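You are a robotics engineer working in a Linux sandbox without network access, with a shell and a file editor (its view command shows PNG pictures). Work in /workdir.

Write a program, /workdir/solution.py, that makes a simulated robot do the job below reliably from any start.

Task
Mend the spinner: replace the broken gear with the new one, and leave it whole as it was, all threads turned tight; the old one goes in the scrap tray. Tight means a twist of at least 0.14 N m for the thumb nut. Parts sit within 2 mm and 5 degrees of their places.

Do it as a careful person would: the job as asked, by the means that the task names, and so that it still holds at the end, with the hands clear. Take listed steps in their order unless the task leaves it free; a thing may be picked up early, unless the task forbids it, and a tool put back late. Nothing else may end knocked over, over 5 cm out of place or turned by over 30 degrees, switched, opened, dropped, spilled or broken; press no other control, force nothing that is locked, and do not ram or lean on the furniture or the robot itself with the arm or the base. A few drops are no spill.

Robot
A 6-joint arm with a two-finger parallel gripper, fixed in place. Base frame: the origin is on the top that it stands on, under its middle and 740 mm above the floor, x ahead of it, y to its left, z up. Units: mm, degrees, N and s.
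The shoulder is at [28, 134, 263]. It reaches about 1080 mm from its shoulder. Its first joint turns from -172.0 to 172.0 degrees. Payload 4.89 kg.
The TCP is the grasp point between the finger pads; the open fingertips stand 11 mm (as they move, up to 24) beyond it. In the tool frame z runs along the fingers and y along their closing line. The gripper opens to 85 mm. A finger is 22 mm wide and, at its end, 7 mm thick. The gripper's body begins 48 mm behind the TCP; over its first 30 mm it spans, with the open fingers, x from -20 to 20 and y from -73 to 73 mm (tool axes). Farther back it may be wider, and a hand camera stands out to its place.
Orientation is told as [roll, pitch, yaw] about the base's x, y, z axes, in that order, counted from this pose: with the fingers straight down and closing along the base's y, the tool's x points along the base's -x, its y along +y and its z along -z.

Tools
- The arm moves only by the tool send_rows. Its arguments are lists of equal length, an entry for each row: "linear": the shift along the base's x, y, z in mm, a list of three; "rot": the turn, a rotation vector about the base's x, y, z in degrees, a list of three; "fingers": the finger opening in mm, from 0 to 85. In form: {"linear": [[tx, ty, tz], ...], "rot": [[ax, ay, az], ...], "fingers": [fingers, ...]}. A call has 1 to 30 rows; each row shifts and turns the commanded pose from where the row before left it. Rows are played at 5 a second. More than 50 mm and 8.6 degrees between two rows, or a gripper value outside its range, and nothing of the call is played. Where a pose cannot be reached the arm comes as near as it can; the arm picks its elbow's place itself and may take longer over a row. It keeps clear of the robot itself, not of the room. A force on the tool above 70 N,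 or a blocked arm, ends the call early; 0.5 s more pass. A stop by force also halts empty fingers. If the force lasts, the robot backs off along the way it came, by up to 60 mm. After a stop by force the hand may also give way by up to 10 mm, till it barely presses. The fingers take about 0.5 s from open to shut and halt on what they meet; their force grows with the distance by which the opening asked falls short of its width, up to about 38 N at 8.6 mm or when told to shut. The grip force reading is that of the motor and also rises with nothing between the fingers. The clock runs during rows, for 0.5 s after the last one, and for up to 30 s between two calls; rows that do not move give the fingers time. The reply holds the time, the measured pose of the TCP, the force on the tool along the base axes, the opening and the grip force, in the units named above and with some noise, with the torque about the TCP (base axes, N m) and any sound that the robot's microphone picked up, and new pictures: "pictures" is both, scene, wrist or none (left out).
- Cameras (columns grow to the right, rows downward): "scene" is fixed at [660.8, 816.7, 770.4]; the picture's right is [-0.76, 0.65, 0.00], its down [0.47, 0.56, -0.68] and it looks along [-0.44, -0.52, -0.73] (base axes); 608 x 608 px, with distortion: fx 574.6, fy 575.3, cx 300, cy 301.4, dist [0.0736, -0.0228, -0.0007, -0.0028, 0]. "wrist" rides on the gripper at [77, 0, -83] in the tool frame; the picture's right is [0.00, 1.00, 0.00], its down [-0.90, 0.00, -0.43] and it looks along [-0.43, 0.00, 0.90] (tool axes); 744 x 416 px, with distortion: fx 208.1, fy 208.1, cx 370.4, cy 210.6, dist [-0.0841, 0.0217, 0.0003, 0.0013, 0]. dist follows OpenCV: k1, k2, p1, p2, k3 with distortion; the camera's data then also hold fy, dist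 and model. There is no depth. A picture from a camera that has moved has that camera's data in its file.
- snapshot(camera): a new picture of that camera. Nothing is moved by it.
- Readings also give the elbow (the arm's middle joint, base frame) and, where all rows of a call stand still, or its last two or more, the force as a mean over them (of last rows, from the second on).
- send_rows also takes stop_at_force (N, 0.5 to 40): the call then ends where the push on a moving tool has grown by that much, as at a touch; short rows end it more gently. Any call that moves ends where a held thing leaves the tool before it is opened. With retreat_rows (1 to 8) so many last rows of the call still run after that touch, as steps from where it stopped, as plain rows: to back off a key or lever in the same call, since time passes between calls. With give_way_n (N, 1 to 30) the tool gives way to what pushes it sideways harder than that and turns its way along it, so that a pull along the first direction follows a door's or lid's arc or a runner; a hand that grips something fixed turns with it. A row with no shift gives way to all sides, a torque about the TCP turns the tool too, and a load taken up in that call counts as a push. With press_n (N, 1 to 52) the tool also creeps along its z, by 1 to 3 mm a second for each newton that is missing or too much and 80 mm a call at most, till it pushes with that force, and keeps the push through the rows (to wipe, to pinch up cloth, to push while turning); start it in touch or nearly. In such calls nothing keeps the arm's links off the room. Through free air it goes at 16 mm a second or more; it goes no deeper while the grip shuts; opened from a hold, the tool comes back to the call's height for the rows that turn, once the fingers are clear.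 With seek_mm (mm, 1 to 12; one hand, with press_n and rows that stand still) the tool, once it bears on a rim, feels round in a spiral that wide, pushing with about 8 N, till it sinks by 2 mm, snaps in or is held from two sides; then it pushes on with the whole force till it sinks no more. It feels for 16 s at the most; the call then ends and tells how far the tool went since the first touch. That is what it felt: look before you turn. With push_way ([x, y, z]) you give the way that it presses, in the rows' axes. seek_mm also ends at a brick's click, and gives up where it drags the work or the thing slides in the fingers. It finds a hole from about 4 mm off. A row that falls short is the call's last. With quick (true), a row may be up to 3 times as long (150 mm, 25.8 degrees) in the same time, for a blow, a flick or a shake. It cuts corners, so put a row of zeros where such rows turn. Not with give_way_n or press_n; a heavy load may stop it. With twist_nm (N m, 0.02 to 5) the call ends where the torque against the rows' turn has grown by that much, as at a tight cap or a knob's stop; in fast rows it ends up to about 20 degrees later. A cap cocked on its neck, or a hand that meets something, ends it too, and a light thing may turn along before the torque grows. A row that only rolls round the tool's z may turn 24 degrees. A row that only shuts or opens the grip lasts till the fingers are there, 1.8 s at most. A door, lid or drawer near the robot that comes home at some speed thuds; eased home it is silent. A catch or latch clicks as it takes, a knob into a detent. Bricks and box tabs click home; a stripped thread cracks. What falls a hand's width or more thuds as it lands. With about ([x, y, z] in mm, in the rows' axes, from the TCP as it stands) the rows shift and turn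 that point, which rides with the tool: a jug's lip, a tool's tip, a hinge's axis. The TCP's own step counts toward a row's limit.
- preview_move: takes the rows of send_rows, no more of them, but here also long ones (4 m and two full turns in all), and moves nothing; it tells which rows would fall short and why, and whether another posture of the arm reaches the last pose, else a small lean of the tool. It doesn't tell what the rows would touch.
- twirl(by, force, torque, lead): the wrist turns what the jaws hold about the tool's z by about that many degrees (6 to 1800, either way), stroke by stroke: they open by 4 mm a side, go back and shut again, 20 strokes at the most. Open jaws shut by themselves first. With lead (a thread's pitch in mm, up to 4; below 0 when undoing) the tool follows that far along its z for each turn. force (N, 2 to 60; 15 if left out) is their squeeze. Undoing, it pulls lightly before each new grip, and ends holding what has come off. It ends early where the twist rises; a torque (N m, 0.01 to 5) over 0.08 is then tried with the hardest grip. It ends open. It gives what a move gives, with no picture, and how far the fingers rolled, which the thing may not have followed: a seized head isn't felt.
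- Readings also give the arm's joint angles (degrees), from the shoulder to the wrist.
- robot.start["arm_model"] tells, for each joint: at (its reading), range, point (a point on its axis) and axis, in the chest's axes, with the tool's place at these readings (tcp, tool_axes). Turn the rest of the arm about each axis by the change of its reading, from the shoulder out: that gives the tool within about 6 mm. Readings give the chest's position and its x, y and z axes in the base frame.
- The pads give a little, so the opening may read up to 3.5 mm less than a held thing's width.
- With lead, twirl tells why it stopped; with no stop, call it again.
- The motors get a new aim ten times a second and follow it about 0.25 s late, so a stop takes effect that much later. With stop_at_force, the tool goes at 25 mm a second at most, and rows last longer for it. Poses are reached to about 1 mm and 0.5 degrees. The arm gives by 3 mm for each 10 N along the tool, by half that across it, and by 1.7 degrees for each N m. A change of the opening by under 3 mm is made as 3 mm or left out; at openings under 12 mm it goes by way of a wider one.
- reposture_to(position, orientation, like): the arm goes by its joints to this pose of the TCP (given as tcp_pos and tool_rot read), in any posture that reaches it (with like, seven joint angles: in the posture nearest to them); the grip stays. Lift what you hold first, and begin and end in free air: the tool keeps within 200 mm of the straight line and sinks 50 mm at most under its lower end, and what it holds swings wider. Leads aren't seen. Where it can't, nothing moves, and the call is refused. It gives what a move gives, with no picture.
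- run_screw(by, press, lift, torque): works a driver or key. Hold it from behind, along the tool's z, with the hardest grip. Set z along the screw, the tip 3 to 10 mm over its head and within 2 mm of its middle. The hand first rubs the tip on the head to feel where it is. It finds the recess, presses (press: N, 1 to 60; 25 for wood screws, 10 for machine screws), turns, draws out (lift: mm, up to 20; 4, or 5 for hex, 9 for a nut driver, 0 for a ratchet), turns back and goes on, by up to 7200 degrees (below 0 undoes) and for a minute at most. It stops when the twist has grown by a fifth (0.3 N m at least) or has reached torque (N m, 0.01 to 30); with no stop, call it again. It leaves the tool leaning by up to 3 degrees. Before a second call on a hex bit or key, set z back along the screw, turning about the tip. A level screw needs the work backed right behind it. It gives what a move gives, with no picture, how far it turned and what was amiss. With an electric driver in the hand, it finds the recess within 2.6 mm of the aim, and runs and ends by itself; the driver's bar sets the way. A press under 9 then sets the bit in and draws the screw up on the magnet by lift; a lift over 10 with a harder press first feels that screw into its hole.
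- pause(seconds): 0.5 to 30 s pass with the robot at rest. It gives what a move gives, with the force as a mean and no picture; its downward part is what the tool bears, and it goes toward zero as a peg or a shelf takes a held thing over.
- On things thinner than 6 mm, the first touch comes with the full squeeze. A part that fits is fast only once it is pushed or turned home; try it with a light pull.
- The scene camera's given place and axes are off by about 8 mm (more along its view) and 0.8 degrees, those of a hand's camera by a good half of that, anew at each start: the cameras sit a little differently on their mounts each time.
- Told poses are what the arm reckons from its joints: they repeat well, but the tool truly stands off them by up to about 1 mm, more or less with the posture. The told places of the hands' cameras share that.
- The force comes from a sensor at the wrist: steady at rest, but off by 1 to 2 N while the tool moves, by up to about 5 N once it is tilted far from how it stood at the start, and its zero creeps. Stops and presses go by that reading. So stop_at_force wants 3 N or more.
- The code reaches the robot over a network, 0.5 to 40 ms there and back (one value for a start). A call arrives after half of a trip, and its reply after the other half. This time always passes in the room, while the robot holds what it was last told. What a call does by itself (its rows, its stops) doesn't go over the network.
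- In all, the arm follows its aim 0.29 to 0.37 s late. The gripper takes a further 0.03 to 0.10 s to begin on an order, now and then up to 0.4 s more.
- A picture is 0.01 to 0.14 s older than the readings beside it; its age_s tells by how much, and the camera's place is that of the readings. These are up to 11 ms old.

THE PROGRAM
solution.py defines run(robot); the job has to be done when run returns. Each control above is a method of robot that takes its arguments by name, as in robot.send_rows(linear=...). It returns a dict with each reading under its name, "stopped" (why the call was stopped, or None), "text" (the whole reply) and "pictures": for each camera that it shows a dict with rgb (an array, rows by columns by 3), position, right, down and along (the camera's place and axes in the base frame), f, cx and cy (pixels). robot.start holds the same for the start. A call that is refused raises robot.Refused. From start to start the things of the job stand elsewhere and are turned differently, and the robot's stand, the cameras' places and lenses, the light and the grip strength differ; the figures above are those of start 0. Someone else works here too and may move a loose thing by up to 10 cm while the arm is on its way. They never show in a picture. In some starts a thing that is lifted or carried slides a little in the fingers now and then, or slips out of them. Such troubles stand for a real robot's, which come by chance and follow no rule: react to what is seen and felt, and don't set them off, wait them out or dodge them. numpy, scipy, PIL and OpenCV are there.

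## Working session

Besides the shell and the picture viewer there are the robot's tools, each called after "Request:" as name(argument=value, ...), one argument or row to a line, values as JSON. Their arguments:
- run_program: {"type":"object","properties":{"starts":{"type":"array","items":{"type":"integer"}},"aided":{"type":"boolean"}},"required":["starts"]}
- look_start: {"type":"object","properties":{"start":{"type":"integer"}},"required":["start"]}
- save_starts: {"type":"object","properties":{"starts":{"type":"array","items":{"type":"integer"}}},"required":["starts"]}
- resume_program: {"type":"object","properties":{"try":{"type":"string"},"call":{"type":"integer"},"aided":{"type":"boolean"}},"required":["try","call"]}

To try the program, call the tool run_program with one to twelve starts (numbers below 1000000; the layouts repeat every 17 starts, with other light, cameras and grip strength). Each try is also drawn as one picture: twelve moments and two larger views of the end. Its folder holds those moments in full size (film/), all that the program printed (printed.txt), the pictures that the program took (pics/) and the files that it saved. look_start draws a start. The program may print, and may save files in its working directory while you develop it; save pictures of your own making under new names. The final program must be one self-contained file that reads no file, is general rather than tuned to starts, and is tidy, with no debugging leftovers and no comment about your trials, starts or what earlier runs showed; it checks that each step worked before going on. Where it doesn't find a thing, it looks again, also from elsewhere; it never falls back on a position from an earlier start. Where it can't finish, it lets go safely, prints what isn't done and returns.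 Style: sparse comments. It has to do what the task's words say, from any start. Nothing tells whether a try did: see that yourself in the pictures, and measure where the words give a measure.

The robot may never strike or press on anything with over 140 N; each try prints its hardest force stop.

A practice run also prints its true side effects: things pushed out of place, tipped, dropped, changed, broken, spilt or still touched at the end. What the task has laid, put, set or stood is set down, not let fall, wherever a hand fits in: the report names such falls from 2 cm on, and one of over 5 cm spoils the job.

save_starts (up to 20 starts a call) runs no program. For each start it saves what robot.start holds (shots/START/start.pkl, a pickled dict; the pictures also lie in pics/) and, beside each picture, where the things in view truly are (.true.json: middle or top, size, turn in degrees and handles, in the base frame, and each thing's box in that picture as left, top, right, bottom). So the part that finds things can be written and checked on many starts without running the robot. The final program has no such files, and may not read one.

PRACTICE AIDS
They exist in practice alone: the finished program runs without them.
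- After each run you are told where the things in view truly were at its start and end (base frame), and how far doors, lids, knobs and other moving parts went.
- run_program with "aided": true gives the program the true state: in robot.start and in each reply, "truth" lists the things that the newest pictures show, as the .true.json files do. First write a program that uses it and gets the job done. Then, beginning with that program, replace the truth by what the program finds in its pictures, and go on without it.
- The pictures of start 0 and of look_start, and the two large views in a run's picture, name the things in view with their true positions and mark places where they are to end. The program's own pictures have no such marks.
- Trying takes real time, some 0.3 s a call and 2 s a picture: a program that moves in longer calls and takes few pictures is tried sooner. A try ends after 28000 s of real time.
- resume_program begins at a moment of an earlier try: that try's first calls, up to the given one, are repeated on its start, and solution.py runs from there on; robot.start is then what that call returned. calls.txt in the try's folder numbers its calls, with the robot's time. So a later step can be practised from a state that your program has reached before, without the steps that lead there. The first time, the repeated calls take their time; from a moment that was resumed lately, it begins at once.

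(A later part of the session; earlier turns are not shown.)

Request:
run_program(
  starts=[0,9,7,15,2,5,11,12,16,1,3,6],
  aided=true,
)

```text
start 0: the program ran to its end; ended at 805 s after 399 calls; force stops 0; side effects: none; picture: runs/012_start0/film.png
truly, at the start (base frame, mm): crank gear middle [130.0, 475.0, 33.0], turned 90.0 degrees; new gear middle [277.0, 539.0, 19.0], turned -7.0 degrees; colour wheel middle [130.0, 603.0, 33.0], turned 90.0 degrees; thumb nut middle [130.0, 475.0, 59.0], turned 90.0 degrees; thumb nut middle [130.0, 548.0, 59.0], turned 90.0 degrees; thumb nut middle [130.0, 603.0, 59.0], turned 90.0 degrees; broken gear middle [130.0, 548.0, 33.0], turned 90.0 degrees; scrap tray top [299.0, 256.0, 4.0], turned -174.0 degrees; scrap tray middle [299.0, 256.0, 15.0], turned -174.0 degrees
truly, at the end (base frame, mm): crank gear middle [130.0, 475.0, 33.0], turned 90.0 degrees; new gear middle [130.0, 548.0, 33.0], turned 0.0 degrees; colour wheel middle [130.0, 603.0, 33.0], turned 90.0 degrees; thumb nut middle [130.0, 475.0, 59.0], turned 90.0 degrees; thumb nut middle [130.0, 548.0, 59.0], turned 40.0 degrees; thumb nut middle [130.0, 603.0, 59.0], turned 16.0 degrees; broken gear middle [299.0, 254.0, 23.0], turned 90.0 degrees; scrap tray top [299.0, 256.0, 4.0], turned -174.0 degrees; leaflet middle [-86.0, 438.0, 133.0], turned 84.0 degrees; scrap tray middle [299.0, 256.0, 15.0], turned -174.0 degrees
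The spinner is mended.

start 9: the program ran to its end; ended at 752 s after 381 calls; force stops 0; side effects: none; picture: runs/012_start9/film.png
truly, at the start (base frame, mm): crank gear middle [315.0, -428.0, 33.0], turned -45.0 degrees; new gear middle [64.0, -337.0, 19.0], turned 104.0 degrees; colour wheel middle [405.0, -518.0, 33.0], turned -45.0 degrees; thumb nut middle [315.0, -428.0, 59.0], turned -45.0 degrees; thumb nut middle [366.0, -479.0, 59.0], turned -45.0 degrees; thumb nut middle [405.0, -518.0, 59.0], turned -45.0 degrees; broken gear middle [366.0, -479.0, 33.0], turned -45.0 degrees; scrap tray top [198.0, -240.0, 4.0], turned -41.0 degrees; leaflet middle [446.0, -179.0, 133.0], turned -34.0 degrees; scrap tray middle [198.0, -240.0, 15.0], turned -41.0 degrees
truly, at the end (base frame, mm): crank gear middle [315.0, -428.0, 33.0], turned -45.0 degrees; new gear middle [64.0, -337.0, 19.0], turned 104.0 degrees; colour wheel middle [228.0, -520.0, 19.0], turned -45.0 degrees; thumb nut middle [315.0, -428.0, 59.0], turned -45.0 degrees; thumb nut middle [278.0, -568.0, 7.0], turned -100.0 degrees; thumb nut middle [328.0, -617.0, 7.0], turned -101.0 degrees; broken gear middle [167.0, -460.0, 19.0], turned -45.0 degrees; scrap tray top [198.0, -240.0, 4.0], turned -41.0 degrees; scrap tray middle [198.0, -240.0, 15.0], turned -41.0 degrees; leaflet middle [446.0, -179.0, 133.0], turned -34.0 degrees
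Not done: put the broken gear in the tray (the broken gear is not in the tray), nor the steps after it.

start 7: the program ran to its end; ended at 681 s after 325 calls; force stops 0; side effects: none; picture: runs/012_start7/film.png
truly, at the start (base frame, mm): crank gear middle [80.0, 575.0, 33.0], turned 90.0 degrees; new gear middle [167.0, 322.0, 19.0], turned 150.0 degrees; colour wheel middle [80.0, 703.0, 33.0], turned 90.0 degrees; thumb nut middle [80.0, 575.0, 59.0], turned 90.0 degrees; thumb nut middle [80.0, 648.0, 59.0], turned 90.0 degrees; thumb nut middle [80.0, 703.0, 59.0], turned 90.0 degrees; broken gear middle [80.0, 648.0, 33.0], turned 90.0 degrees; scrap tray top [30.0, 360.0, 4.0], turned 94.0 degrees; leaflet middle [-183.0, 426.0, 133.0], turned 95.0 degrees; scrap tray middle [30.0, 360.0, 15.0], turned 94.0 degrees
truly, at the end (base frame, mm): crank gear middle [80.0, 575.0, 33.0], turned 90.0 degrees; new gear middle [80.0, 648.0, 33.0], turned 150.0 degrees; colour wheel middle [80.0, 703.0, 33.0], turned 90.0 degrees; thumb nut middle [80.0, 575.0, 59.0], turned 90.0 degrees; thumb nut middle [80.0, 648.0, 59.0], turned 19.0 degrees; thumb nut middle [80.0, 703.0, 59.0], turned 19.0 degrees; broken gear middle [30.0, 360.0, 23.0], turned 90.0 degrees; scrap tray top [30.0, 360.0, 4.0], turned 94.0 degrees; leaflet middle [-183.0, 426.0, 133.0], turned 95.0 degrees; scrap tray middle [30.0, 360.0, 15.0], turned 94.0 degrees
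The spinner is mended.

start 15: the program ran to its end; ended at 648 s after 328 calls; force stops 0; side effects: none; picture: runs/012_start15/film.png
truly, at the start (base frame, mm): crank gear middle [30.0, 575.0, 33.0], turned 90.0 degrees; new gear middle [194.0, 330.0, 19.0], turned 118.0 degrees; colour wheel middle [30.0, 703.0, 33.0], turned 90.0 degrees; thumb nut middle [30.0, 575.0, 59.0], turned 90.0 degrees; thumb nut middle [30.0, 648.0, 59.0], turned 90.0 degrees; thumb nut middle [30.0, 703.0, 59.0], turned 90.0 degrees; broken gear middle [30.0, 648.0, 33.0], turned 90.0 degrees; scrap tray top [31.0, 402.0, 4.0], turned -70.0 degrees; scrap tray middle [31.0, 402.0, 15.0], turned -70.0 degrees; leaflet middle [-252.0, 505.0, 133.0], turned 82.0 degrees
truly, at the end (base frame, mm): crank gear middle [30.0, 575.0, 33.0], turned 90.0 degrees; new gear middle [30.0, 648.0, 33.0], turned 120.0 degrees; colour wheel middle [30.0, 703.0, 33.0], turned 90.0 degrees; thumb nut middle [30.0, 575.0, 59.0], turned 90.0 degrees; thumb nut middle [30.0, 648.0, 59.0], turned 20.0 degrees; thumb nut middle [30.0, 703.0, 59.0], turned 15.0 degrees; broken gear middle [31.0, 403.0, 23.0], turned 90.0 degrees; scrap tray top [31.0, 402.0, 4.0], turned -70.0 degrees; leaflet middle [-252.0, 505.0, 133.0], turned 82.0 degrees; scrap tray middle [31.0, 402.0, 15.0], turned -70.0 degrees
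The spinner is mended.

start 2: the program ran to its end; ended at 797 s after 373 calls; force stops 0; side effects: none; picture: runs/012_start2/film.png
truly, at the start (base frame, mm): crank gear middle [130.0, 575.0, 33.0], turned 90.0 degrees; new gear middle [255.0, 363.0, 19.0], turned -115.0 degrees; colour wheel middle [130.0, 703.0, 33.0], turned 90.0 degrees; thumb nut middle [130.0, 575.0, 59.0], turned 90.0 degrees; thumb nut middle [130.0, 648.0, 59.0], turned 90.0 degrees; thumb nut middle [130.0, 703.0, 59.0], turned 90.0 degrees; broken gear middle [130.0, 648.0, 33.0], turned 90.0 degrees; scrap tray top [80.0, 360.0, 4.0], turned 94.0 degrees
truly, at the end (base frame, mm): crank gear middle [130.0, 575.0, 33.0], turned 90.0 degrees; new gear middle [130.0, 648.0, 33.0], turned -89.0 degrees; colour wheel middle [130.0, 703.0, 33.0], turned 90.0 degrees; thumb nut middle [130.0, 575.0, 59.0], turned 90.0 degrees; thumb nut middle [130.0, 648.0, 59.0], turned 16.0 degrees; thumb nut middle [130.0, 703.0, 59.0], turned 19.0 degrees; broken gear middle [80.0, 360.0, 23.0], turned 90.0 degrees; scrap tray top [80.0, 360.0, 4.0], turned 94.0 degrees; leaflet middle [-177.0, 503.0, 133.0], turned 80.0 degrees; scrap tray middle [80.0, 360.0, 15.0], turned 94.0 degrees
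The spinner is mended.

start 5: the program ran to its end; ended at 693 s after 327 calls; force stops 0; side effects: none; picture: runs/012_start5/film.png
truly, at the start (base frame, mm): crank gear middle [80.0, 575.0, 33.0], turned 90.0 degrees; new gear middle [222.0, 450.0, 19.0], turned 145.0 degrees; colour wheel middle [80.0, 703.0, 33.0], turned 90.0 degrees; thumb nut middle [80.0, 575.0, 59.0], turned 90.0 degrees; thumb nut middle [80.0, 648.0, 59.0], turned 90.0 degrees; thumb nut middle [80.0, 703.0, 59.0], turned 90.0 degrees; broken gear middle [80.0, 648.0, 33.0], turned 90.0 degrees; scrap tray top [30.0, 360.0, 4.0], turned 94.0 degrees; scrap tray middle [30.0, 360.0, 15.0], turned 94.0 degrees
truly, at the end (base frame, mm): crank gear middle [80.0, 575.0, 33.0], turned 90.0 degrees; new gear middle [80.0, 648.0, 33.0], turned 150.0 degrees; colour wheel middle [80.0, 702.0, 33.0], turned 90.0 degrees; thumb nut middle [80.0, 575.0, 59.0], turned 90.0 degrees; thumb nut middle [80.0, 648.0, 59.0], turned 18.0 degrees; thumb nut middle [80.0, 703.0, 59.0], turned 18.0 degrees; broken gear middle [29.0, 360.0, 23.0], turned 90.0 degrees; scrap tray top [30.0, 360.0, 4.0], turned 94.0 degrees; leaflet middle [-214.0, 515.0, 133.0], turned 86.0 degrees; scrap tray middle [30.0, 360.0, 15.0], turned 94.0 degrees
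The spinner is mended.

start 11: the program ran to its end; ended at 668 s after 323 calls; force stops 0; side effects: none; picture: runs/012_start11/film.png
truly, at the start (base frame, mm): crank gear middle [80.0, 575.0, 33.0], turned 90.0 degrees; new gear middle [219.0, 389.0, 19.0], turned 86.0 degrees; colour wheel middle [80.0, 703.0, 33.0], turned 90.0 degrees; thumb nut middle [80.0, 575.0, 59.0], turned 90.0 degrees; thumb nut middle [80.0, 648.0, 59.0], turned 90.0 degrees; thumb nut middle [80.0, 703.0, 59.0], turned 90.0 degrees; broken gear middle [80.0, 648.0, 33.0], turned 90.0 degrees; scrap tray top [30.0, 360.0, 4.0], turned 94.0 degrees
truly, at the end (base frame, mm): crank gear middle [80.0, 575.0, 33.0], turned 90.0 degrees; new gear middle [80.0, 648.0, 33.0], turned 90.0 degrees; colour wheel middle [80.0, 703.0, 33.0], turned 90.0 degrees; thumb nut middle [80.0, 575.0, 59.0], turned 90.0 degrees; thumb nut middle [80.0, 648.0, 59.0], turned 17.0 degrees; thumb nut middle [80.0, 703.0, 59.0], turned 15.0 degrees; broken gear middle [30.0, 360.0, 23.0], turned 90.0 degrees; scrap tray top [30.0, 360.0, 4.0], turned 94.0 degrees; scrap tray middle [30.0, 360.0, 15.0], turned 94.0 degrees; leaflet middle [-219.0, 439.0, 133.0], turned 105.0 degrees
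The spinner is mended.

start 12: the program ran to its end; ended at 663 s after 322 calls; force stops 0; side effects: none; picture: runs/012_start12/film.png
truly, at the start (base frame, mm): crank gear middle [80.0, 575.0, 33.0], turned 90.0 degrees; new gear middle [216.0, 419.0, 19.0], turned 0.0 degrees; colour wheel middle [80.0, 703.0, 33.0], turned 90.0 degrees; thumb nut middle [80.0, 575.0, 59.0], turned 90.0 degrees; thumb nut middle [80.0, 648.0, 59.0], turned 90.0 degrees; thumb nut middle [80.0, 703.0, 59.0], turned 90.0 degrees; broken gear middle [80.0, 648.0, 33.0], turned 90.0 degrees; scrap tray top [30.0, 360.0, 4.0], turned 94.0 degrees; scrap tray middle [30.0, 360.0, 15.0], turned 94.0 degrees
truly, at the end (base frame, mm): crank gear middle [80.0, 575.0, 33.0], turned 90.0 degrees; new gear middle [80.0, 648.0, 33.0], turned 0.0 degrees; colour wheel middle [80.0, 703.0, 33.0], turned 90.0 degrees; thumb nut middle [80.0, 575.0, 59.0], turned 90.0 degrees; thumb nut middle [80.0, 648.0, 59.0], turned 19.0 degrees; thumb nut middle [80.0, 703.0, 59.0], turned 16.0 degrees; broken gear middle [30.0, 360.0, 23.0], turned 90.0 degrees; scrap tray top [30.0, 360.0, 4.0], turned 94.0 degrees; scrap tray middle [30.0, 360.0, 15.0], turned 94.0 degrees; leaflet middle [-204.0, 437.0, 133.0], turned 99.0 degrees
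The spinner is mended.

start 16: the program ran to its end; ended at 683 s after 323 calls; force stops 0; side effects: none; picture: runs/012_start16/film.png
truly, at the start (base frame, mm): crank gear middle [130.0, 575.0, 33.0], turned 90.0 degrees; new gear middle [241.0, 387.0, 19.0], turned -79.0 degrees; colour wheel middle [130.0, 703.0, 33.0], turned 90.0 degrees; thumb nut middle [130.0, 575.0, 59.0], turned 90.0 degrees; thumb nut middle [130.0, 648.0, 59.0], turned 90.0 degrees; thumb nut middle [130.0, 703.0, 59.0], turned 90.0 degrees; broken gear middle [130.0, 648.0, 33.0], turned 90.0 degrees; scrap tray top [80.0, 360.0, 4.0], turned 94.0 degrees; scrap tray middle [80.0, 360.0, 15.0], turned 94.0 degrees; leaflet middle [-129.0, 592.0, 133.0], turned 99.0 degrees
truly, at the end (base frame, mm): crank gear middle [130.0, 575.0, 33.0], turned 90.0 degrees; new gear middle [130.0, 648.0, 33.0], turned -60.0 degrees; colour wheel middle [130.0, 703.0, 33.0], turned 90.0 degrees; thumb nut middle [130.0, 575.0, 59.0], turned 90.0 degrees; thumb nut middle [130.0, 648.0, 59.0], turned 17.0 degrees; thumb nut middle [130.0, 703.0, 59.0], turned 16.0 degrees; broken gear middle [80.0, 360.0, 23.0], turned 90.0 degrees; scrap tray top [80.0, 360.0, 4.0], turned 94.0 degrees; leaflet middle [-129.0, 592.0, 133.0], turned 99.0 degrees; scrap tray middle [80.0, 360.0, 15.0], turned 94.0 degrees
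The spinner is mended.

start 1: the program ran to its end; ended at 666 s after 329 calls; force stops 0; side effects: none; picture: runs/012_start1/film.png
truly, at the start (base frame, mm): crank gear middle [428.0, 386.0, 33.0], turned 45.0 degrees; new gear middle [452.0, 214.0, 19.0], turned -66.0 degrees; colour wheel middle [518.0, 476.0, 33.0], turned 45.0 degrees; thumb nut middle [428.0, 386.0, 59.0], turned 45.0 degrees; thumb nut middle [479.0, 437.0, 59.0], turned 45.0 degrees; thumb nut middle [518.0, 476.0, 59.0], turned 45.0 degrees; broken gear middle [479.0, 437.0, 33.0], turned 45.0 degrees; scrap tray top [240.0, 269.0, 4.0], turned 49.0 degrees; leaflet middle [132.0, 445.0, 133.0], turned 42.0 degrees
truly, at the end (base frame, mm): crank gear middle [428.0, 385.0, 33.0], turned 45.0 degrees; new gear middle [480.0, 437.0, 33.0], turned -45.0 degrees; colour wheel middle [518.0, 476.0, 33.0], turned 45.0 degrees; thumb nut middle [428.0, 386.0, 59.0], turned 45.0 degrees; thumb nut middle [479.0, 437.0, 59.0], turned -22.0 degrees; thumb nut middle [518.0, 476.0, 59.0], turned -32.0 degrees; broken gear middle [240.0, 268.0, 23.0], turned 45.0 degrees; scrap tray top [240.0, 269.0, 4.0], turned 49.0 degrees; scrap tray middle [240.0, 269.0, 15.0], turned 49.0 degrees; leaflet middle [132.0, 445.0, 133.0], turned 42.0 degrees
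The spinner is mended.

start 3: the program ran to its end; ended at 741 s after 351 calls; force stops 0; side effects: none; picture: runs/012_start3/film.png
truly, at the start (base frame, mm): crank gear middle [180.0, 575.0, 33.0], turned 90.0 degrees; new gear middle [267.0, 421.0, 19.0], turned -50.0 degrees; colour wheel middle [180.0, 703.0, 33.0], turned 90.0 degrees; thumb nut middle [180.0, 575.0, 59.0], turned 90.0 degrees; thumb nut middle [180.0, 648.0, 59.0], turned 90.0 degrees; thumb nut middle [180.0, 703.0, 59.0], turned 90.0 degrees; broken gear middle [180.0, 648.0, 33.0], turned 90.0 degrees; scrap tray top [130.0, 360.0, 4.0], turned 94.0 degrees; leaflet middle [-84.0, 413.0, 133.0], turned 84.0 degrees; scrap tray middle [130.0, 360.0, 15.0], turned 94.0 degrees
truly, at the end (base frame, mm): crank gear middle [180.0, 575.0, 33.0], turned 90.0 degrees; new gear middle [180.0, 648.0, 33.0], turned -30.0 degrees; colour wheel middle [180.0, 703.0, 33.0], turned 90.0 degrees; thumb nut middle [180.0, 575.0, 59.0], turned 90.0 degrees; thumb nut middle [180.0, 648.0, 59.0], turned 24.0 degrees; thumb nut middle [180.0, 703.0, 59.0], turned 16.0 degrees; broken gear middle [129.0, 360.0, 23.0], turned 90.0 degrees; scrap tray top [130.0, 360.0, 4.0], turned 94.0 degrees; scrap tray middle [130.0, 360.0, 15.0], turned 94.0 degrees; leaflet middle [-84.0, 413.0, 133.0], turned 84.0 degrees
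The spinner is mended.

start 6: the program ran to its end; ended at 798 s after 395 calls; force stops 0; side effects: none; picture: runs/012_start6/film.png
truly, at the start (base frame, mm): crank gear middle [130.0, 575.0, 33.0], turned 90.0 degrees; new gear middle [227.0, 435.0, 19.0], turned -116.0 degrees; colour wheel middle [130.0, 703.0, 33.0], turned 90.0 degrees; thumb nut middle [130.0, 575.0, 59.0], turned 90.0 degrees; thumb nut middle [130.0, 648.0, 59.0], turned 90.0 degrees; thumb nut middle [130.0, 703.0, 59.0], turned 90.0 degrees; broken gear middle [130.0, 648.0, 33.0], turned 90.0 degrees; scrap tray top [80.0, 360.0, 4.0], turned 94.0 degrees; leaflet middle [-167.0, 416.0, 133.0], turned 82.0 degrees; scrap tray middle [80.0, 360.0, 15.0], turned 94.0 degrees
truly, at the end (base frame, mm): crank gear middle [130.0, 575.0, 33.0], turned 90.0 degrees; new gear middle [130.0, 648.0, 33.0], turned -120.0 degrees; colour wheel middle [130.0, 703.0, 33.0], turned 90.0 degrees; thumb nut middle [130.0, 575.0, 59.0], turned 90.0 degrees; thumb nut middle [130.0, 648.0, 59.0], turned -71.0 degrees; thumb nut middle [130.0, 703.0, 59.0], turned -42.0 degrees; broken gear middle [80.0, 359.0, 23.0], turned 90.0 degrees; scrap tray top [80.0, 360.0, 4.0], turned 94.0 degrees; scrap tray middle [80.0, 360.0, 15.0], turned 94.0 degrees; leaflet middle [-167.0, 416.0, 133.0], turned 82.0 degrees
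The spinner is mended.
```

```bash
cd /workdir; for s in 0 9 7 15 2 5 11 12 16 1 3 6; do echo "== $s"; grep -E "# (TROUBLE|tight|measured|tray below|nut at|calibration)|Traceback" runs/012_start$s/trace.txt | cut -c1-220; done; ls runs/012_start6
```

```text
== 0
   # calibration [  2.28  -5.35  11.37  -0.35  -0.43   0.23 129.52 475.58 129.46 548.1
   # tray below 0.93
   # TROUBLE the new gear is not seated
   # measured new gear [129.46 548.1 ] foot 21.00 tilt 0.00 0.00 score 2.44
   # measured gear nut [342.32 419.96] foot 4.00 tilt 0.00 0.00 score 2.85
   # nut at 58.20 [ 0.03 -0.48]
   # tight 2145.10 [0.13 0.16 0.16 0.19 0.19 0.18 0.18 0.19 0.24 0.23]
   # TROUBLE the wheel nut slid in the fingers
   # nut at 58.40 [ 0.06 -0.34]
   # tight 2147.40 [0.12 0.17 0.19 0.13 0.22 0.21 0.24]
== 9
   # calibration [   0.42    0.76   -9.25    0.16    0.07   -0.09  315.05 -427.9   366.36
   # tray below 0.60
   # tray below 0.61
   # tray below 0.59
   # TROUBLE the broken gear is not in the tray
   # tray below 0.61
   # tray below 0.61
   # tray below 0.60
   # TROUBLE the broken gear is not in the tray
   # tray below 0.60
   # tray below 0.61
   # tray below 0.60
   # TROUBLE the broken gear is not in the tray
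   # tray below 0.60
   # tray below 0.59
   # tray below 0.60
   # TROUBLE the broken gear is not in the tray
   # tray below 0.60
   # tray below 0.61
   # tray below 0.60
   # TROUBLE the broken gear is not in the tray
   # tray below 0.61
   # tray below 0.60
   # tray below 0.61
   # TROUBLE the broken gear is not in the tray
   # tray below 0.60
   # tray below 0.62
   # tray below 0.60
   # TROUBLE the broken gear is not in the tray
== 7
   # calibration [  1.21   0.83   4.94   0.01  -0.14  -0.48  80.08 576.    79.84 648.4
   # tray below 0.93
   # nut at 57.00 [ 0.29 -0.14]
   # tight 2143.60 [0.13 0.15 0.12 0.05 0.09 0.12 0.17 0.25 0.24]
   # nut at 58.60 [ 0.28 -0.12]
   # tight 2146.60 [0.15 0.14 0.1  0.05 0.09 0.14 0.21 0.25 0.25]
== 15
   # calibration [ -3.57   5.64  -2.01  -0.07  -0.2   -0.43  30.42 575.6   30.43 648.15
   # tray below 0.96
   # nut at 58.50 [-0.15 -0.  ]
   # tight 2143.10 [0.14 0.11 0.1  0.07 0.11 0.16 0.19 0.19 0.22 0.2  0.22]
   # nut at 58.70 [-0.16 -0.04]
   # tight 2144.40 [0.22 0.17 0.23 0.15 0.19 0.13 0.11 0.04 0.07 0.15 0.23 0.2  0.19 0.22
== 2
   # calibration [ -0.64   3.04  -0.54  -0.54  -0.08   0.51 130.23 575.28 130.05 647.77
   # tray below 0.95
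   # TROUBLE the new gear slid in the fingers
   # TROUBLE the colour wheel slid in the fingers
   # TROUBLE the gear nut slid in the fingers
   # nut at 58.70 [ 0.01 -0.2 ]
   # tight 2146.70 [0.16 0.12 0.1  0.08 0.14 0.18 0.23 0.21 0.2 ]
   # nut at 58.50 [-0.01 -0.1 ]
   # tight 2145.40 [0.12 0.05 0.13 0.16 0.21 0.23 0.25]
== 5
   # calibration [  6.99  -1.17  -8.37   0.06   0.24   0.19  80.16 575.58  80.28 648.08
   # tray below 0.93
   # nut at 58.50 [ 0.04 -0.1 ]
   # tight 2148.90 [0.21 0.2  0.17 0.16 0.11 0.11 0.16 0.25 0.23]
   # nut at 58.60 [ 0.11 -0.07]
   # tight 2144.70 [0.13 0.14 0.16 0.18 0.2  0.19 0.18 0.23 0.19 0.23]
== 11
   # calibration [ -1.27  -1.32  -2.94   0.02  -0.33   0.49  79.4  575.83  79.36 648.4
   # tray below 0.94
   # nut at 58.70 [-0.07 -0.22]
   # tight 2147.00 [0.21 0.19 0.14 0.14 0.09 0.09 0.15 0.19 0.25 0.21]
   # nut at 58.70 [-0.06 -0.17]
   # tight 2148.50 [0.2  0.12 0.13 0.13 0.13 0.03 0.09 0.13 0.18 0.2  0.22 0.24]
== 12
   # calibration [ -4.41  -3.63   3.21   0.08  -0.14   0.27  80.14 575.61  80.07 648.27
   # tray below 0.93
   # nut at 58.20 [0.08 0.28]
   # tight 2145.80 [0.18 0.15 0.12 0.08 0.06 0.1  0.19 0.23 0.24]
   # nut at 58.10 [-0.07  0.09]
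   # tight 2146.00 [0.21 0.16 0.15 0.13 0.1  0.04 0.1  0.13 0.22 0.17 0.24 0.24]
== 16
   # calibration [ -0.78   1.88   6.77  -0.04  -0.18   0.08 129.41 575.41 129.32 648.06
   # tray below 0.95
   # nut at 58.70 [ 0.16 -0.25]
   # tight 2150.60 [0.14 0.13 0.08 0.15 0.22 0.26 0.21]
   # nut at 58.70 [-0.3  -0.37]
   # tight 2148.90 [0.16 0.12 0.12 0.07 0.09 0.13 0.2  0.22 0.24]
== 1
   # calibration [  1.13   1.49  -8.66   0.05  -0.31  -0.12 428.17 385.4  479.4  436.69
   # tray below 0.94
   # nut at 58.60 [-0.11 -0.2 ]
   # tight 2151.40 [0.12 0.13 0.14 0.16 0.18 0.2  0.22 0.23]
   # nut at 57.90 [0.01 0.27]
   # tight 2148.00 [0.21 0.18 0.2  0.17 0.15 0.11 0.05 0.06 0.11 0.2  0.23 0.16 0.23 0.21
== 3
   # calibration [  2.36   0.12   5.05  -0.14   0.02  -0.03 180.02 575.18 179.8  647.68
   # tray below 0.94
   # measured gear nut [297.19 592.74] foot 4.00 tilt 0.00 0.00 score 2.83
   # nut at 58.50 [ 0.28 -0.08]
   # tight 2153.40 [0.1  0.12 0.14 0.14 0.15 0.18 0.18 0.21 0.22 0.24]
   # nut at 58.70 [ 0.3  -0.32]
   # tight 2148.60 [0.06 0.04 0.11 0.17 0.21 0.22 0.21]
== 6
   # calibration [ -1.8   -0.02  -1.42  -0.55   0.12  -0.42 129.71 575.27 129.68 647.82
   # tray below 0.95
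   # TROUBLE a part slipped out
   # measured gear nut [258.63 641.02] foot 6.00 tilt 0.00 0.00 score 2.80
   # TROUBLE the gear nut slid in the fingers
   # nut at 58.00 [ 0.07 -0.57]
   # tight 2146.50 [0.08 0.17 0.21 0.23 0.21]
   # TROUBLE a part slipped out
   # measured wheel nut [349.02 703.33] foot 4.00 tilt 0.00 0.00 score 2.76
   # nut at 58.50 [-0.2  -0.46]
   # tight 2147.40 [0.16 0.07 0.11 0.16 0.23 0.24 0.2 ]
calls.txt
film
film.png
log.pkl
pics
printed.txt
solution.py
trace.txt
```

```bash
cd /workdir && cat tr.sh; grep -n "TROUBLE\|STEP" runs/012_start0/trace.txt; awk '/STEP mount the new gear/,/STEP mount the colour/' runs/012_start0/trace.txt | cut -c1-200
```

```text
#!/bin/bash
# tr.sh rundir from to : compact trace between call numbers
awk -v a=$2 -v b=$3 '{ if ($1+0>0) n=$1+0; if (n>=a && n<=b) print }' $1/trace.txt | grep -v preview | sed "s/stopped in row/row/; s/the force on the tool changed by as much as was asked.*/FORCE/; s/send_ro //; s/, /,/g; s/r\[-\?0.[0-9],-\?0.[0-9],-\?0.[0-9]\] f/f/; s/'pictures': 'wrist'/PIC/; s/stop_at_force/saf/; s/-0\.0\([],]\)/0\1/g; s/\([[,]\)0\.0/\10/g; s/  */ /g; s/; the commanded.*//" | cut -c1-${4:-200}
1:   # STEP find the spinner
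79:   # STEP take off the wheel nut
142:   # STEP take off the gear nut
203:   # STEP take off the colour wheel
222:   # STEP put the broken gear in the tray
264:   # STEP mount the new gear
292:   # TROUBLE the new gear is not seated
327:   # STEP mount the colour wheel
352:   # STEP tighten the gear nut
463:   # STEP tighten the wheel nut
482:   # TROUBLE the wheel nut slid in the fingers
   # STEP mount the new gear
170 preview n5 d[-21.6, 242.3, -70.2] r[0.0, 0.0, 0.0] f40.0  -> every row is in reach
171 send_ro n11 d[-21.6, 242.3, -70.2] r[0.0, 0.0, 0.0] f40.0 {'pictures': 'wrist'} -> t352.8 p[276.8, 573.9, 129.8] r[0.0, 0.0, 90.0] F[-0.13, -0.09, -0.18] T0.02 w40.1
   # search new gear [277.08 537.35] 0.87
172 preview n5 d[-0.1, 19.8, 0.1] r[0.0, 0.0, 0.0] f40.0  -> every row is in reach
173 send_ro n3 d[-0.1, 19.8, 0.1] r[0.0, 0.0, 0.0] f40.0 {'pictures': 'wrist'} -> t354.1 p[277.5, 593.8, 130.0] r[0.0, 0.0, 90.0] F[-0.07, -0.36, 0.34] T0.0 w40.1
   # search new gear [276.81 539.08] 0.86
174 preview n5 d[-0.3, -54.8, -85.1] r[0.0, 0.0, 0.0] f40.0  -> every row is in reach
175 send_ro n4 d[-0.3, -54.8, 0.0] r[0.0, 0.0, 0.0] f40.0  -> t355.5 p[276.7, 539.2, 129.9] r[0.0, -0.1, 90.0] F[0.15, -0.31, -0.04] T0.01 w40.1
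176 send_ro n4 d[0.0, -0.0, -37.6] r[-0.0, -0.0, 0.0] f40.0  -> t357.0 p[277.1, 538.7, 92.2] r[0.0, 0.0, 90.0] F[0.0, -0.19, 0.0] T0.01 w40.1
177 send_ro n8 d[0.0, 0.0, -19.9] r[0.0, 0.0, 0.0] f40.0 {'stop_at_force': 5.0, 'pictures': 'wrist'} -> t359.2 p[277.3, 538.8, 72.8] r[0.0, 0.0, 90.0] F[0.16, 0.14, 0.76] T0.0 w40.1
   # hole [276.9  538.98] off [ 0.09 -0.1 ] size 4.78 fill 1.00 contrast 0.92 face 0.62
178 send_ro n10 d[0.0, 0.0, -27.5] r[0.0, 0.0, 0.0] f40.0 {'stop_at_force': 5.0, 'pictures': 'wrist'} -> t361.8 p[277.3, 539.0, 44.4] r[0.0, 0.0, 90.0] F[0.38, -0.15, 0.07] T0.0 w40.1
   # hole [276.66 538.82] off [-0.24 -0.16] size 4.84 fill 1.00 contrast 0.92 face 0.68
179 send_ro n3 d[0.0, 0.0, 0.0] r[0.0, 0.0, 0.0] f10.0 {'pictures': 'wrist'} -> t363.2 p[277.3, 539.0, 44.5] r[0.0, 0.0, 90.5] F[0.55, -0.03, 0.35] T-0.01 w20.9
   # hole [277.13 538.9 ] off [ 0.23 -0.08] size 4.83 fill 1.00 contrast 0.91 face 0.57
   # hold new gear [-0.1   0.18 -6.5 ]
180 send_ro n9 d[0.0, 0.0, 81.6] r[0.0, 0.0, 0.5] f10.0  -> t365.7 p[277.0, 538.4, 126.4] r[0.0, 0.0, 90.5] F[0.04, -0.33, -0.39] T-0.01 w20.9
181 send_ro n14 d[-147.3, 9.4, 0.0] r[-0.0, 0.0, -7.6] f10.0 {'pictures': 'wrist'} -> t369.1 p[129.6, 548.5, 126.3] r[0.1, -0.1, 83.0] F[0.44, -0.31, -0.44] T0.01 w20.9
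   # hole [129.33 548.37] off [-0.07 -0.07] size 4.84 fill 1.00 contrast 0.91 face 0.50
182 send_ro n18 d[0.0, 0.0, -35.9] r[0.0, 0.0, 0.0] f10.0 {'stop_at_force': 6} -> t373.4 p[129.6, 548.3, 90.7] r[0.1, -0.1, 83.0] F[0.05, -0.06, -0.25] T0.02 w20.9
183 send_ro n13 d[0.0, 0.0, -34.5] r[0.0, 0.0, 0.0] f10.0 {'stop_at_force': 8} -> t375.5 p[129.5, 548.1, 65.0] r[0.1, -0.1, 83.0] F[-0.4, -0.3, 1.2] T0.01 w20.9 STOP stopped in row 8: the force on the
   # mount 20.50 [-0.16 -0.06] F [-0.84  0.01  1.64]
184 send_ro n1 d[0.0, 0.0, 0.0] r[0.0, 0.0, 0.0] f10.0 {'pictures': 'wrist'} -> t376.3 p[129.5, 548.1, 65.0] r[0.1, -0.1, 83.0] F[-0.34, -0.21, 1.09] T0.0 w20.9
   # on axle 16.00 0.04
185 send_ro n3 d[0.0, 0.0, 0.0] r[0.0, 0.0, 0.0] f40.0  -> t377.7 p[129.5, 548.1, 65.0] r[0.1, -0.1, 83.0] F[-0.33, 0.04, 0.39] T0.01 w40.8
186 send_ro n7 d[0.0, 0.0, 65.0] r[-0.1, -0.1, -0.0] f40.0 {'pictures': 'wrist'} -> t379.8 p[129.9, 548.3, 130.0] r[0.1, -0.1, 83.0] F[0.14, 0.15, -0.04] T-0.01 w40.8
   # on axle 21.50 0.10
   # TROUBLE the new gear is not seated
187 send_ro n3 d[0.0, 0.0, 0.0] r[0.0, 0.0, 0.0] f40.0  -> t381.0 p[129.9, 548.3, 130.0] r[0.1, -0.1, 83.0] F[0.17, 0.24, -0.16] T-0.01 w40.8
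188 send_ro n3 d[0.0, 0.0, 0.0] r[-0.0, -0.0, -0.0] f40.0  -> t382.2 p[129.9, 548.3, 130.0] r[0.1, -0.1, 83.0] F[0.17, 0.24, -0.17] T0.0 w40.8
189 preview n5 d[-0.3, 56.5, 0.0] r[-0.0, -0.0, 7.1] f40.0  -> every row is in reach
190 send_ro n4 d[-0.3, 56.5, 0.0] r[-0.0, -0.0, 7.1] f40.0 {'pictures': 'wrist'} -> t383.7 p[129.0, 604.5, 129.7] r[0.0, 0.0, 90.3] F[-0.16, 0.05, -0.14] T0.01 w40.8
   # search new gear [130.19 551.83] 0.52
191 preview n5 d[9.3, -52.8, 0.1] r[0.0, -0.0, 89.9] f40.0  -> every row is in reach
192 send_ro n19 d[9.3, -52.8, 0.1] r[0.0, -0.0, 89.9] f40.0 {'pictures': 'wrist'} -> t388.1 p[138.8, 552.8, 129.5] r[-0.1, -0.2, -179.9] F[-0.22, 0.69, 0.36] T0.0 w40.8
193 preview n5 d[-16.9, -0.3, 0.2] r[-0.1, 0.0, -180.0] f40.0  -> every row is in reach
194 send_ro n28 d[-15.5, -0.3, 0.1] r[-0.1, -0.0, -165.2] f40.0  -> t394.4 p[123.0, 552.2, 130.3] r[0.0, -0.1, 14.9] F[-0.2, -0.4, -0.2] T0.0 w40.8
195 send_ro n8 d[-1.4, -0.0, 0.0] r[-0.0, 0.0, -14.8] f40.0 {'pictures': 'wrist'} -> t396.6 p[121.6, 552.2, 129.8] r[0.0, -0.1, 0.3] F[-0.2, 0.12, 0.52] T-0.01 w40.8
   # on axle 21.00 0.09
   # measured new gear [129.46 548.1 ] foot 21.00 tilt 0.00 0.00 score 2.44
196 preview n5 d[7.6, 72.8, 0.1] r[-0.0, 0.0, 89.9] f40.0  -> every row is in reach
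197 send_ro n19 d[7.6, 72.8, 0.1] r[-0.0, 0.0, 89.9] f40.0 {'pictures': 'wrist'} -> t401.4 p[129.5, 625.0, 129.5] r[0.0, 0.2, 90.2] F[-0.58, -0.61, 0.27] T0.0 w40.8
198 send_ro n5 d[0.1, -76.7, 0.2] r[0.1, 0.0, -0.0] f40.0  -> t403.0 p[129.4, 548.4, 130.0] r[0.0, 0.0, 90.1] F[-0.23, -0.52, 0.37] T-0.01 w40.8
199 send_ro n4 d[0.0, -0.1, -30.0] r[0.0, 0.0, -0.0] f40.0  -> t404.4 p[129.2, 548.3, 99.8] r[0.0, 0.0, 90.1] F[-0.33, -0.17, 0.34] T0.01 w40.8
200 send_ro n11 d[0.0, 0.0, -34.0] r[0.0, 0.0, 0.0] f40.0 {'stop_at_force': 5.0} -> t407.2 p[129.2, 548.8, 66.2] r[0.0, 0.0, 90.1] F[-0.14, 0.21, 1.19] T0.01 w40.8
201 send_ro n3 d[0.0, 0.0, 0.0] r[0.0, 0.0, 0.0] f10.0  -> t408.6 p[129.6, 548.9, 65.5] r[-0.1, 0.0, 90.1] F[-0.09, -0.06, 1.29] T-0.01 w20.4
   # hold new gear [-0.8   0.15 -6.5 ]
202 send_ro n14 d[0.0, 0.0, 60.6] r[-0.0, 0.0, 0.0] f10.0  -> t412.1 p[129.3, 548.8, 125.9] r[0.0, 0.0, 90.1] F[-0.52, 0.12, -0.18] T-0.01 w20.4
203 send_ro n3 d[0.3, 0.5, 0.2] r[-0.0, 0.0, -0.0] f10.0 {'pictures': 'wrist'} -> t413.3 p[129.3, 548.6, 126.9] r[0.0, 0.0, 90.1] F[-0.33, -0.02, -0.36] T-0.01 w20.4
   # hole [129.16 547.19] off [ 0.   -0.61] size 4.73 fill 1.00 contrast 0.91 face 0.53
204 send_ro n18 d[0.0, 0.0, -36.1] r[0.0, 0.0, 0.0] f10.0 {'stop_at_force': 6} -> t417.5 p[129.4, 548.9, 89.7] r[0.0, 0.0, 90.1] F[-0.28, 0.16, 0.07] T0.0 w20.4
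205 send_ro n13 d[0.0, 0.0, -34.5] r[0.0, 0.0, 0.0] f10.0 {'stop_at_force': 8} -> t419.6 p[129.7, 548.7, 65.3] r[-0.1, 0.0, 90.1] F[0.0, -1.0, 1.2] T0.01 w20.4 STOP stopped in row 8: the force on the 
   # mount 20.80 [ 0.1 -0.2] F [ 0.33 -0.98  1.56]
206 send_ro n1 d[0.0, 0.0, 0.0] r[0.0, 0.0, 0.0] f10.0 {'pictures': 'wrist'} -> t420.4 p[129.7, 548.7, 65.3] r[-0.1, 0.0, 90.1] F[0.01, -0.79, 1.16] T0.01 w20.4
   # on axle 19.50 0.02
207 send_ro n3 d[0.0, 0.0, 2.5] r[0.0, 0.0, 0.0] f10.0  -> t421.7 p[129.4, 548.8, 67.7] r[0.0, 0.0, 90.1] F[0.02, -0.11, -0.98] T-0.01 w20.4
208 send_ro n4 d[0.0, 0.0, 0.0] r[0.0, 0.0, 15.0] f10.0  -> t423.1 p[129.3, 548.8, 67.3] r[-0.1, 0.0, 104.8] F[-0.3, -0.4, -0.3] T-0.01 w20.4
209 send_ro n11 d[0.0, 0.0, -11.8] r[0.0, 0.0, 0.0] f10.0 {'stop_at_force': 8} -> t425.8 p[129.6, 548.7, 58.9] r[-0.1, -0.1, 104.8] F[-0.68, -3.32, 7.91] T-0.01 w20.4 STOP stopped in row 11: the force
   # mount 14.40 [ 0.2 -0.2] F [-0.35 -3.3   8.27]
210 send_ro n3 d[0.0, 0.0, 0.0] r[0.0, 0.0, 0.0] f40.0  -> t427.2 p[129.6, 548.7, 58.8] r[-0.1, -0.1, 104.8] F[-0.01, -0.31, 0.6] T-0.01 w40.3
211 send_ro n8 d[0.0, 0.0, 71.1] r[-0.1, 0.1, 0.0] f40.0 {'pictures': 'wrist'} -> t429.4 p[129.5, 548.6, 129.7] r[-0.1, -0.1, 104.8] F[-0.29, -0.54, -0.24] T-0.01 w40.3
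   # on axle 13.50 0.11
   # STEP mount the colour wheel
```

View /workdir/runs/012_start9/film.png

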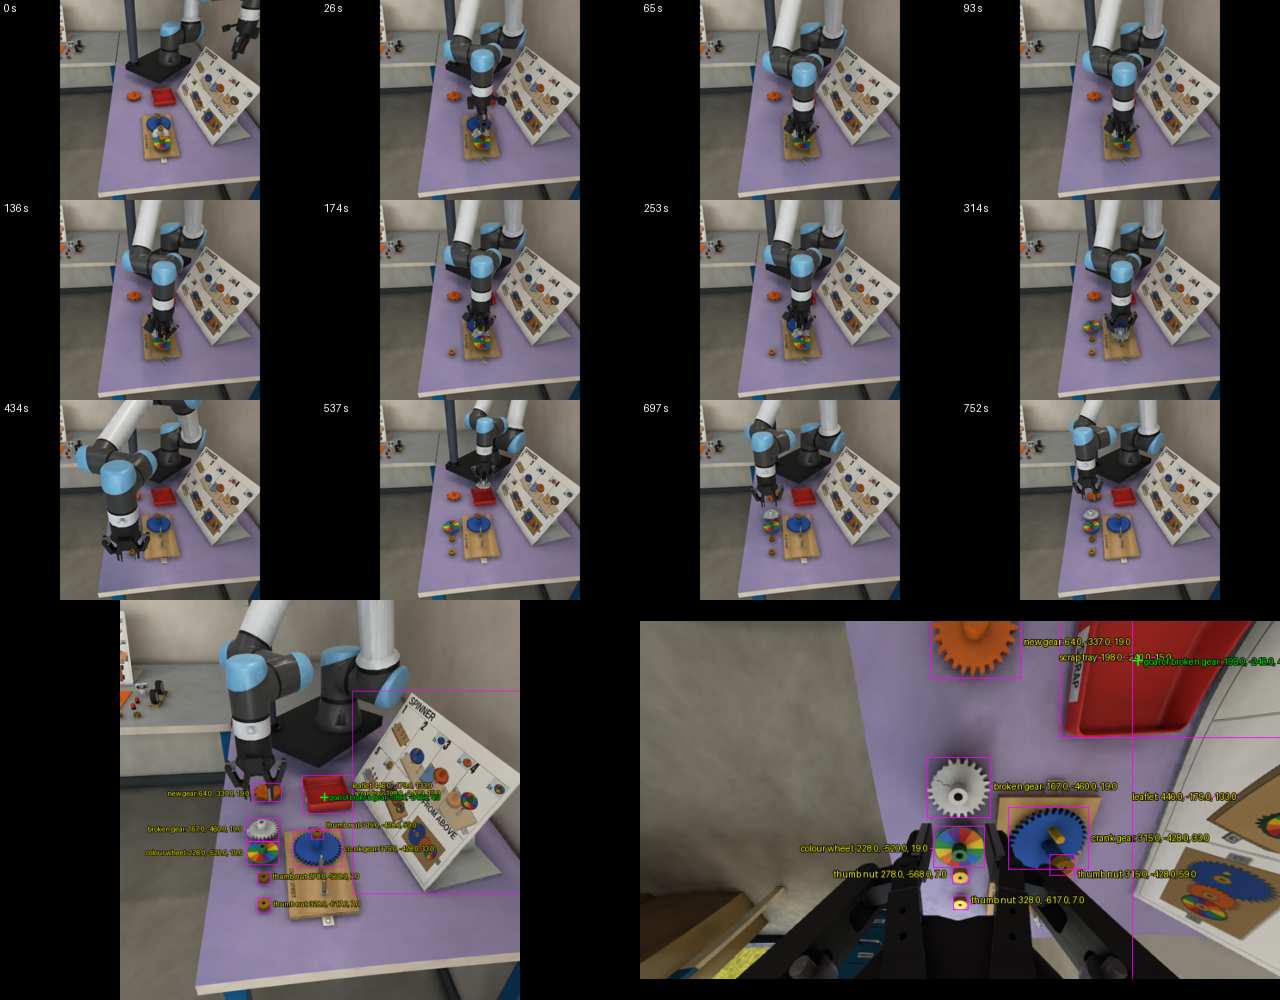

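```bash
cd /workdir && awk '/STEP put the broken/,/TROUBLE/' runs/012_start9/trace.txt | grep -v preview| cut -c1-180 | head -60; ls runs/012_start9/pics | sed -n 18,34p
```

```text
   # STEP put the broken gear in the tray
141 send_ro n10 d[35.9, 219.0, 70.1] r[-0.0, -0.0, -0.1] f40.0 {'pictures': 'wrist'} -> t302.7 p[263.8, -300.4, 199.4] r[0.0, 0.0, -45.5] F[-0.79, 0.07, -0.24] T0.0 w40.0
   # tray [ 197.7  -239.53] [119.19 129.31] 48.95
143 send_ro n10 d[-45.2, -207.9, -39.8] r[0.0, 0.0, 0.1] f40.0 {'pictures': 'wrist'} -> t305.4 p[218.6, -508.2, 159.9] r[0.1, -0.3, -45.4] F[-0.53, 0.38, 0.43] T0.01 w40.0
   # spot [ 167.   -458.44] -15.62 83.76
146 send_ro n9 d[201.6, -25.2, -30.0] r[0.0, 0.1, 0.1] f40.0 {'pictures': 'wrist'} -> t308.0 p[420.5, -533.7, 129.3] r[0.1, -0.1, -44.9] F[-0.83, 0.12, 0.32] T0.0 w40.0
147 send_ro n5 d[-54.1, 54.3, 0.2] r[-0.0, 0.0, -0.1] f40.0  -> t309.7 p[366.6, -479.5, 129.8] r[0.0, -0.1, -44.9] F[-0.66, 0.11, 0.16] T-0.01 w40.0
148 send_ro n3 d[-0.1, 0.1, -29.9] r[0.0, 0.0, -0.1] f40.0  -> t311.0 p[366.4, -479.3, 100.3] r[0.0, -0.1, -44.9] F[-0.7, -0.41, 0.37] T0.0 w40.0
149 send_ro n12 d[0.0, 0.0, -41.2] r[0.0, 0.0, 0.0] f40.0 {'stop_at_force': 5.0} -> t314.1 p[366.1, -478.9, 59.2] r[0.0, -0.1, -44.9] F[-0.72, 0.12, 0.82] T-0.01 w40.0
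150 send_ro n3 d[0.0, 0.0, 0.0] r[0.0, 0.0, 0.0] f10.0  -> t315.6 p[366.1, -479.0, 59.4] r[0.1, -0.1, -45.4] F[-1.15, 0.52, 2.3] T0.0 w20.8
   # hold broken gear [ 0.41 -0.06 -7.4 ]
151 send_ro n15 d[0.0, 0.0, 68.5] r[0.0, 0.0, -0.4] f10.0  -> t319.3 p[366.2, -479.0, 127.4] r[0.0, -0.1, -45.4] F[-0.89, 0.1, -0.78] T0.0 w20.8
152 send_ro n25 d[-168.9, 240.0, -0.0] r[0.0, 0.0, 0.3] f10.0  -> t324.9 p[197.8, -239.1, 127.7] r[0.1, -0.1, -45.4] F[-0.38, -0.27, -0.32] T-0.01 w20.8
153 send_ro n5 d[-0.1, -0.0, -32.1] r[0.0, 0.0, 0.1] f10.0 {'pictures': 'wrist'} -> t326.6 p[197.3, -238.6, 95.4] r[0.1, -0.1, -45.4] F[-0.66, -0.1, 0.12] T0.01 w20.8
   # tray below 0.60
155 send_ro n5 d[0.0, 0.0, 32.0] r[0.0, 0.0, -0.2] f10.0  -> t328.4 p[197.5, -238.7, 127.3] r[0.0, -0.1, -45.4] F[-0.6, 0.53, -0.74] T0.0 w20.8
156 send_ro n10 d[54.3, -54.9, 72.6] r[0.0, 0.0, 0.3] f10.0 {'pictures': 'wrist'} -> t331.1 p[251.7, -294.0, 199.9] r[0.0, 0.0, -44.9] F[-0.81, 0.4, -0.44] T-0.01 w20.8
   # tray [ 197.75 -239.57] [119.03 129.14] 48.99
157 send_ro n10 d[-54.3, 54.6, -72.6] r[0.0, -0.0, -0.1] f10.0  -> t333.8 p[197.6, -240.1, 127.2] r[0.0, 0.0, -44.9] F[-0.36, 0.04, -0.11] T0.0 w20.8
158 send_ro n5 d[-0.0, 0.3, -31.9] r[-0.0, -0.0, -0.1] f10.0 {'pictures': 'wrist'} -> t335.4 p[197.1, -239.0, 94.8] r[0.0, 0.0, -45.0] F[-0.49, -0.05, 0.14] T0.01 w20.8
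   # tray below 0.61
160 send_ro n5 d[0.0, 0.0, 32.2] r[0.0, 0.0, 0.1] f10.0  -> t337.2 p[197.1, -239.2, 127.2] r[0.0, 0.0, -44.9] F[-0.59, 0.37, -0.82] T0.0 w20.8
161 send_ro n10 d[54.5, -54.6, 72.7] r[0.0, 0.0, -0.1] f10.0 {'pictures': 'wrist'} -> t339.9 p[252.4, -294.3, 199.5] r[0.0, 0.0, -45.4] F[-1.09, 0.43, -0.56] T0.0 w20.8
   # tray [ 197.69 -239.64] [119.1  129.44] 48.81
162 send_ro n10 d[-54.6, 54.7, -72.4] r[-0.0, -0.0, 0.1] f10.0  -> t342.6 p[197.3, -239.5, 127.8] r[0.0, 0.0, -45.4] F[-0.58, -0.13, -0.17] T-0.01 w20.8
163 send_ro n5 d[0.0, 0.1, -32.1] r[0.0, 0.0, 0.1] f10.0 {'pictures': 'wrist'} -> t344.3 p[197.4, -238.8, 94.9] r[0.0, 0.1, -44.9] F[-0.61, -0.21, 0.08] T0.0 w20.8
   # tray below 0.59
165 send_ro n5 d[0.0, 0.0, 32.2] r[-0.0, -0.0, 0.1] f10.0  -> t346.0 p[197.9, -239.1, 127.3] r[0.0, 0.1, -44.9] F[-0.68, 0.61, -0.43] T-0.01 w20.8
166 send_ro n10 d[54.2, -54.7, 72.6] r[-0.0, -0.0, -0.2] f10.0 {'pictures': 'wrist'} -> t348.7 p[251.6, -294.4, 199.9] r[0.0, 0.1, -44.9] F[-0.76, 0.57, -0.58] T-0.01 w20.8
   # tray [ 197.61 -239.45] [119.1  129.07] 48.81
   # TROUBLE the broken gear is not in the tray
013_wrist.png
015_wrist.json
015_wrist.png
018_wrist.json
018_wrist.png
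089_wrist.json
089_wrist.png
092_wrist.json
092_wrist.png
155_wrist.json
155_wrist.png
157_wrist.json
157_wrist.png
160_wrist.json
160_wrist.png
172_wrist.json
172_wrist.png
```

```bash
cd /workdir && cat > lp.py <<'E'
import pickle,sys,numpy as np,cv2
def load(run): return {n:(name,kw,rep) for n,name,kw,rep in pickle.load(open('runs/%s/log.pkl'%run,'rb'))}
def show(out,items,cols=2,scale=1.0):
    ims=[]
    for im in items:
        im=np.asarray(im)
        if im.dtype!=np.uint8: im=np.uint8(np.clip(im*255,0,255))
        if im.ndim==2: im=np.dstack([im]*3)
        ims.append(cv2.resize(im[...,::-1],None,fx=scale,fy=scale,interpolation=cv2.INTER_CUBIC))
    h=max(i.shape[0] for i in ims); w=max(i.shape[1] for i in ims)
    rows=(len(ims)+cols-1)//cols
    o=np.zeros((h*rows,w*cols,3),np.uint8)
    for k,i in enumerate(ims): o[k//cols*h:k//cols*h+i.shape[0],k%cols*w:k%cols*w+i.shape[1]]=i
    cv2.imwrite(out,o)
E
python3 -c "
from lp import *
a=load('012_start9'); b=load('012_start0')
show('pics/a.png',[a[153][2]['pictures']['wrist']['rgb'],a[156][2]['pictures']['wrist']['rgb'],b[184][2]['pictures']['wrist']['rgb'],b[186][2]['pictures']['wrist']['rgb']])"
```

```text
(no output)
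```

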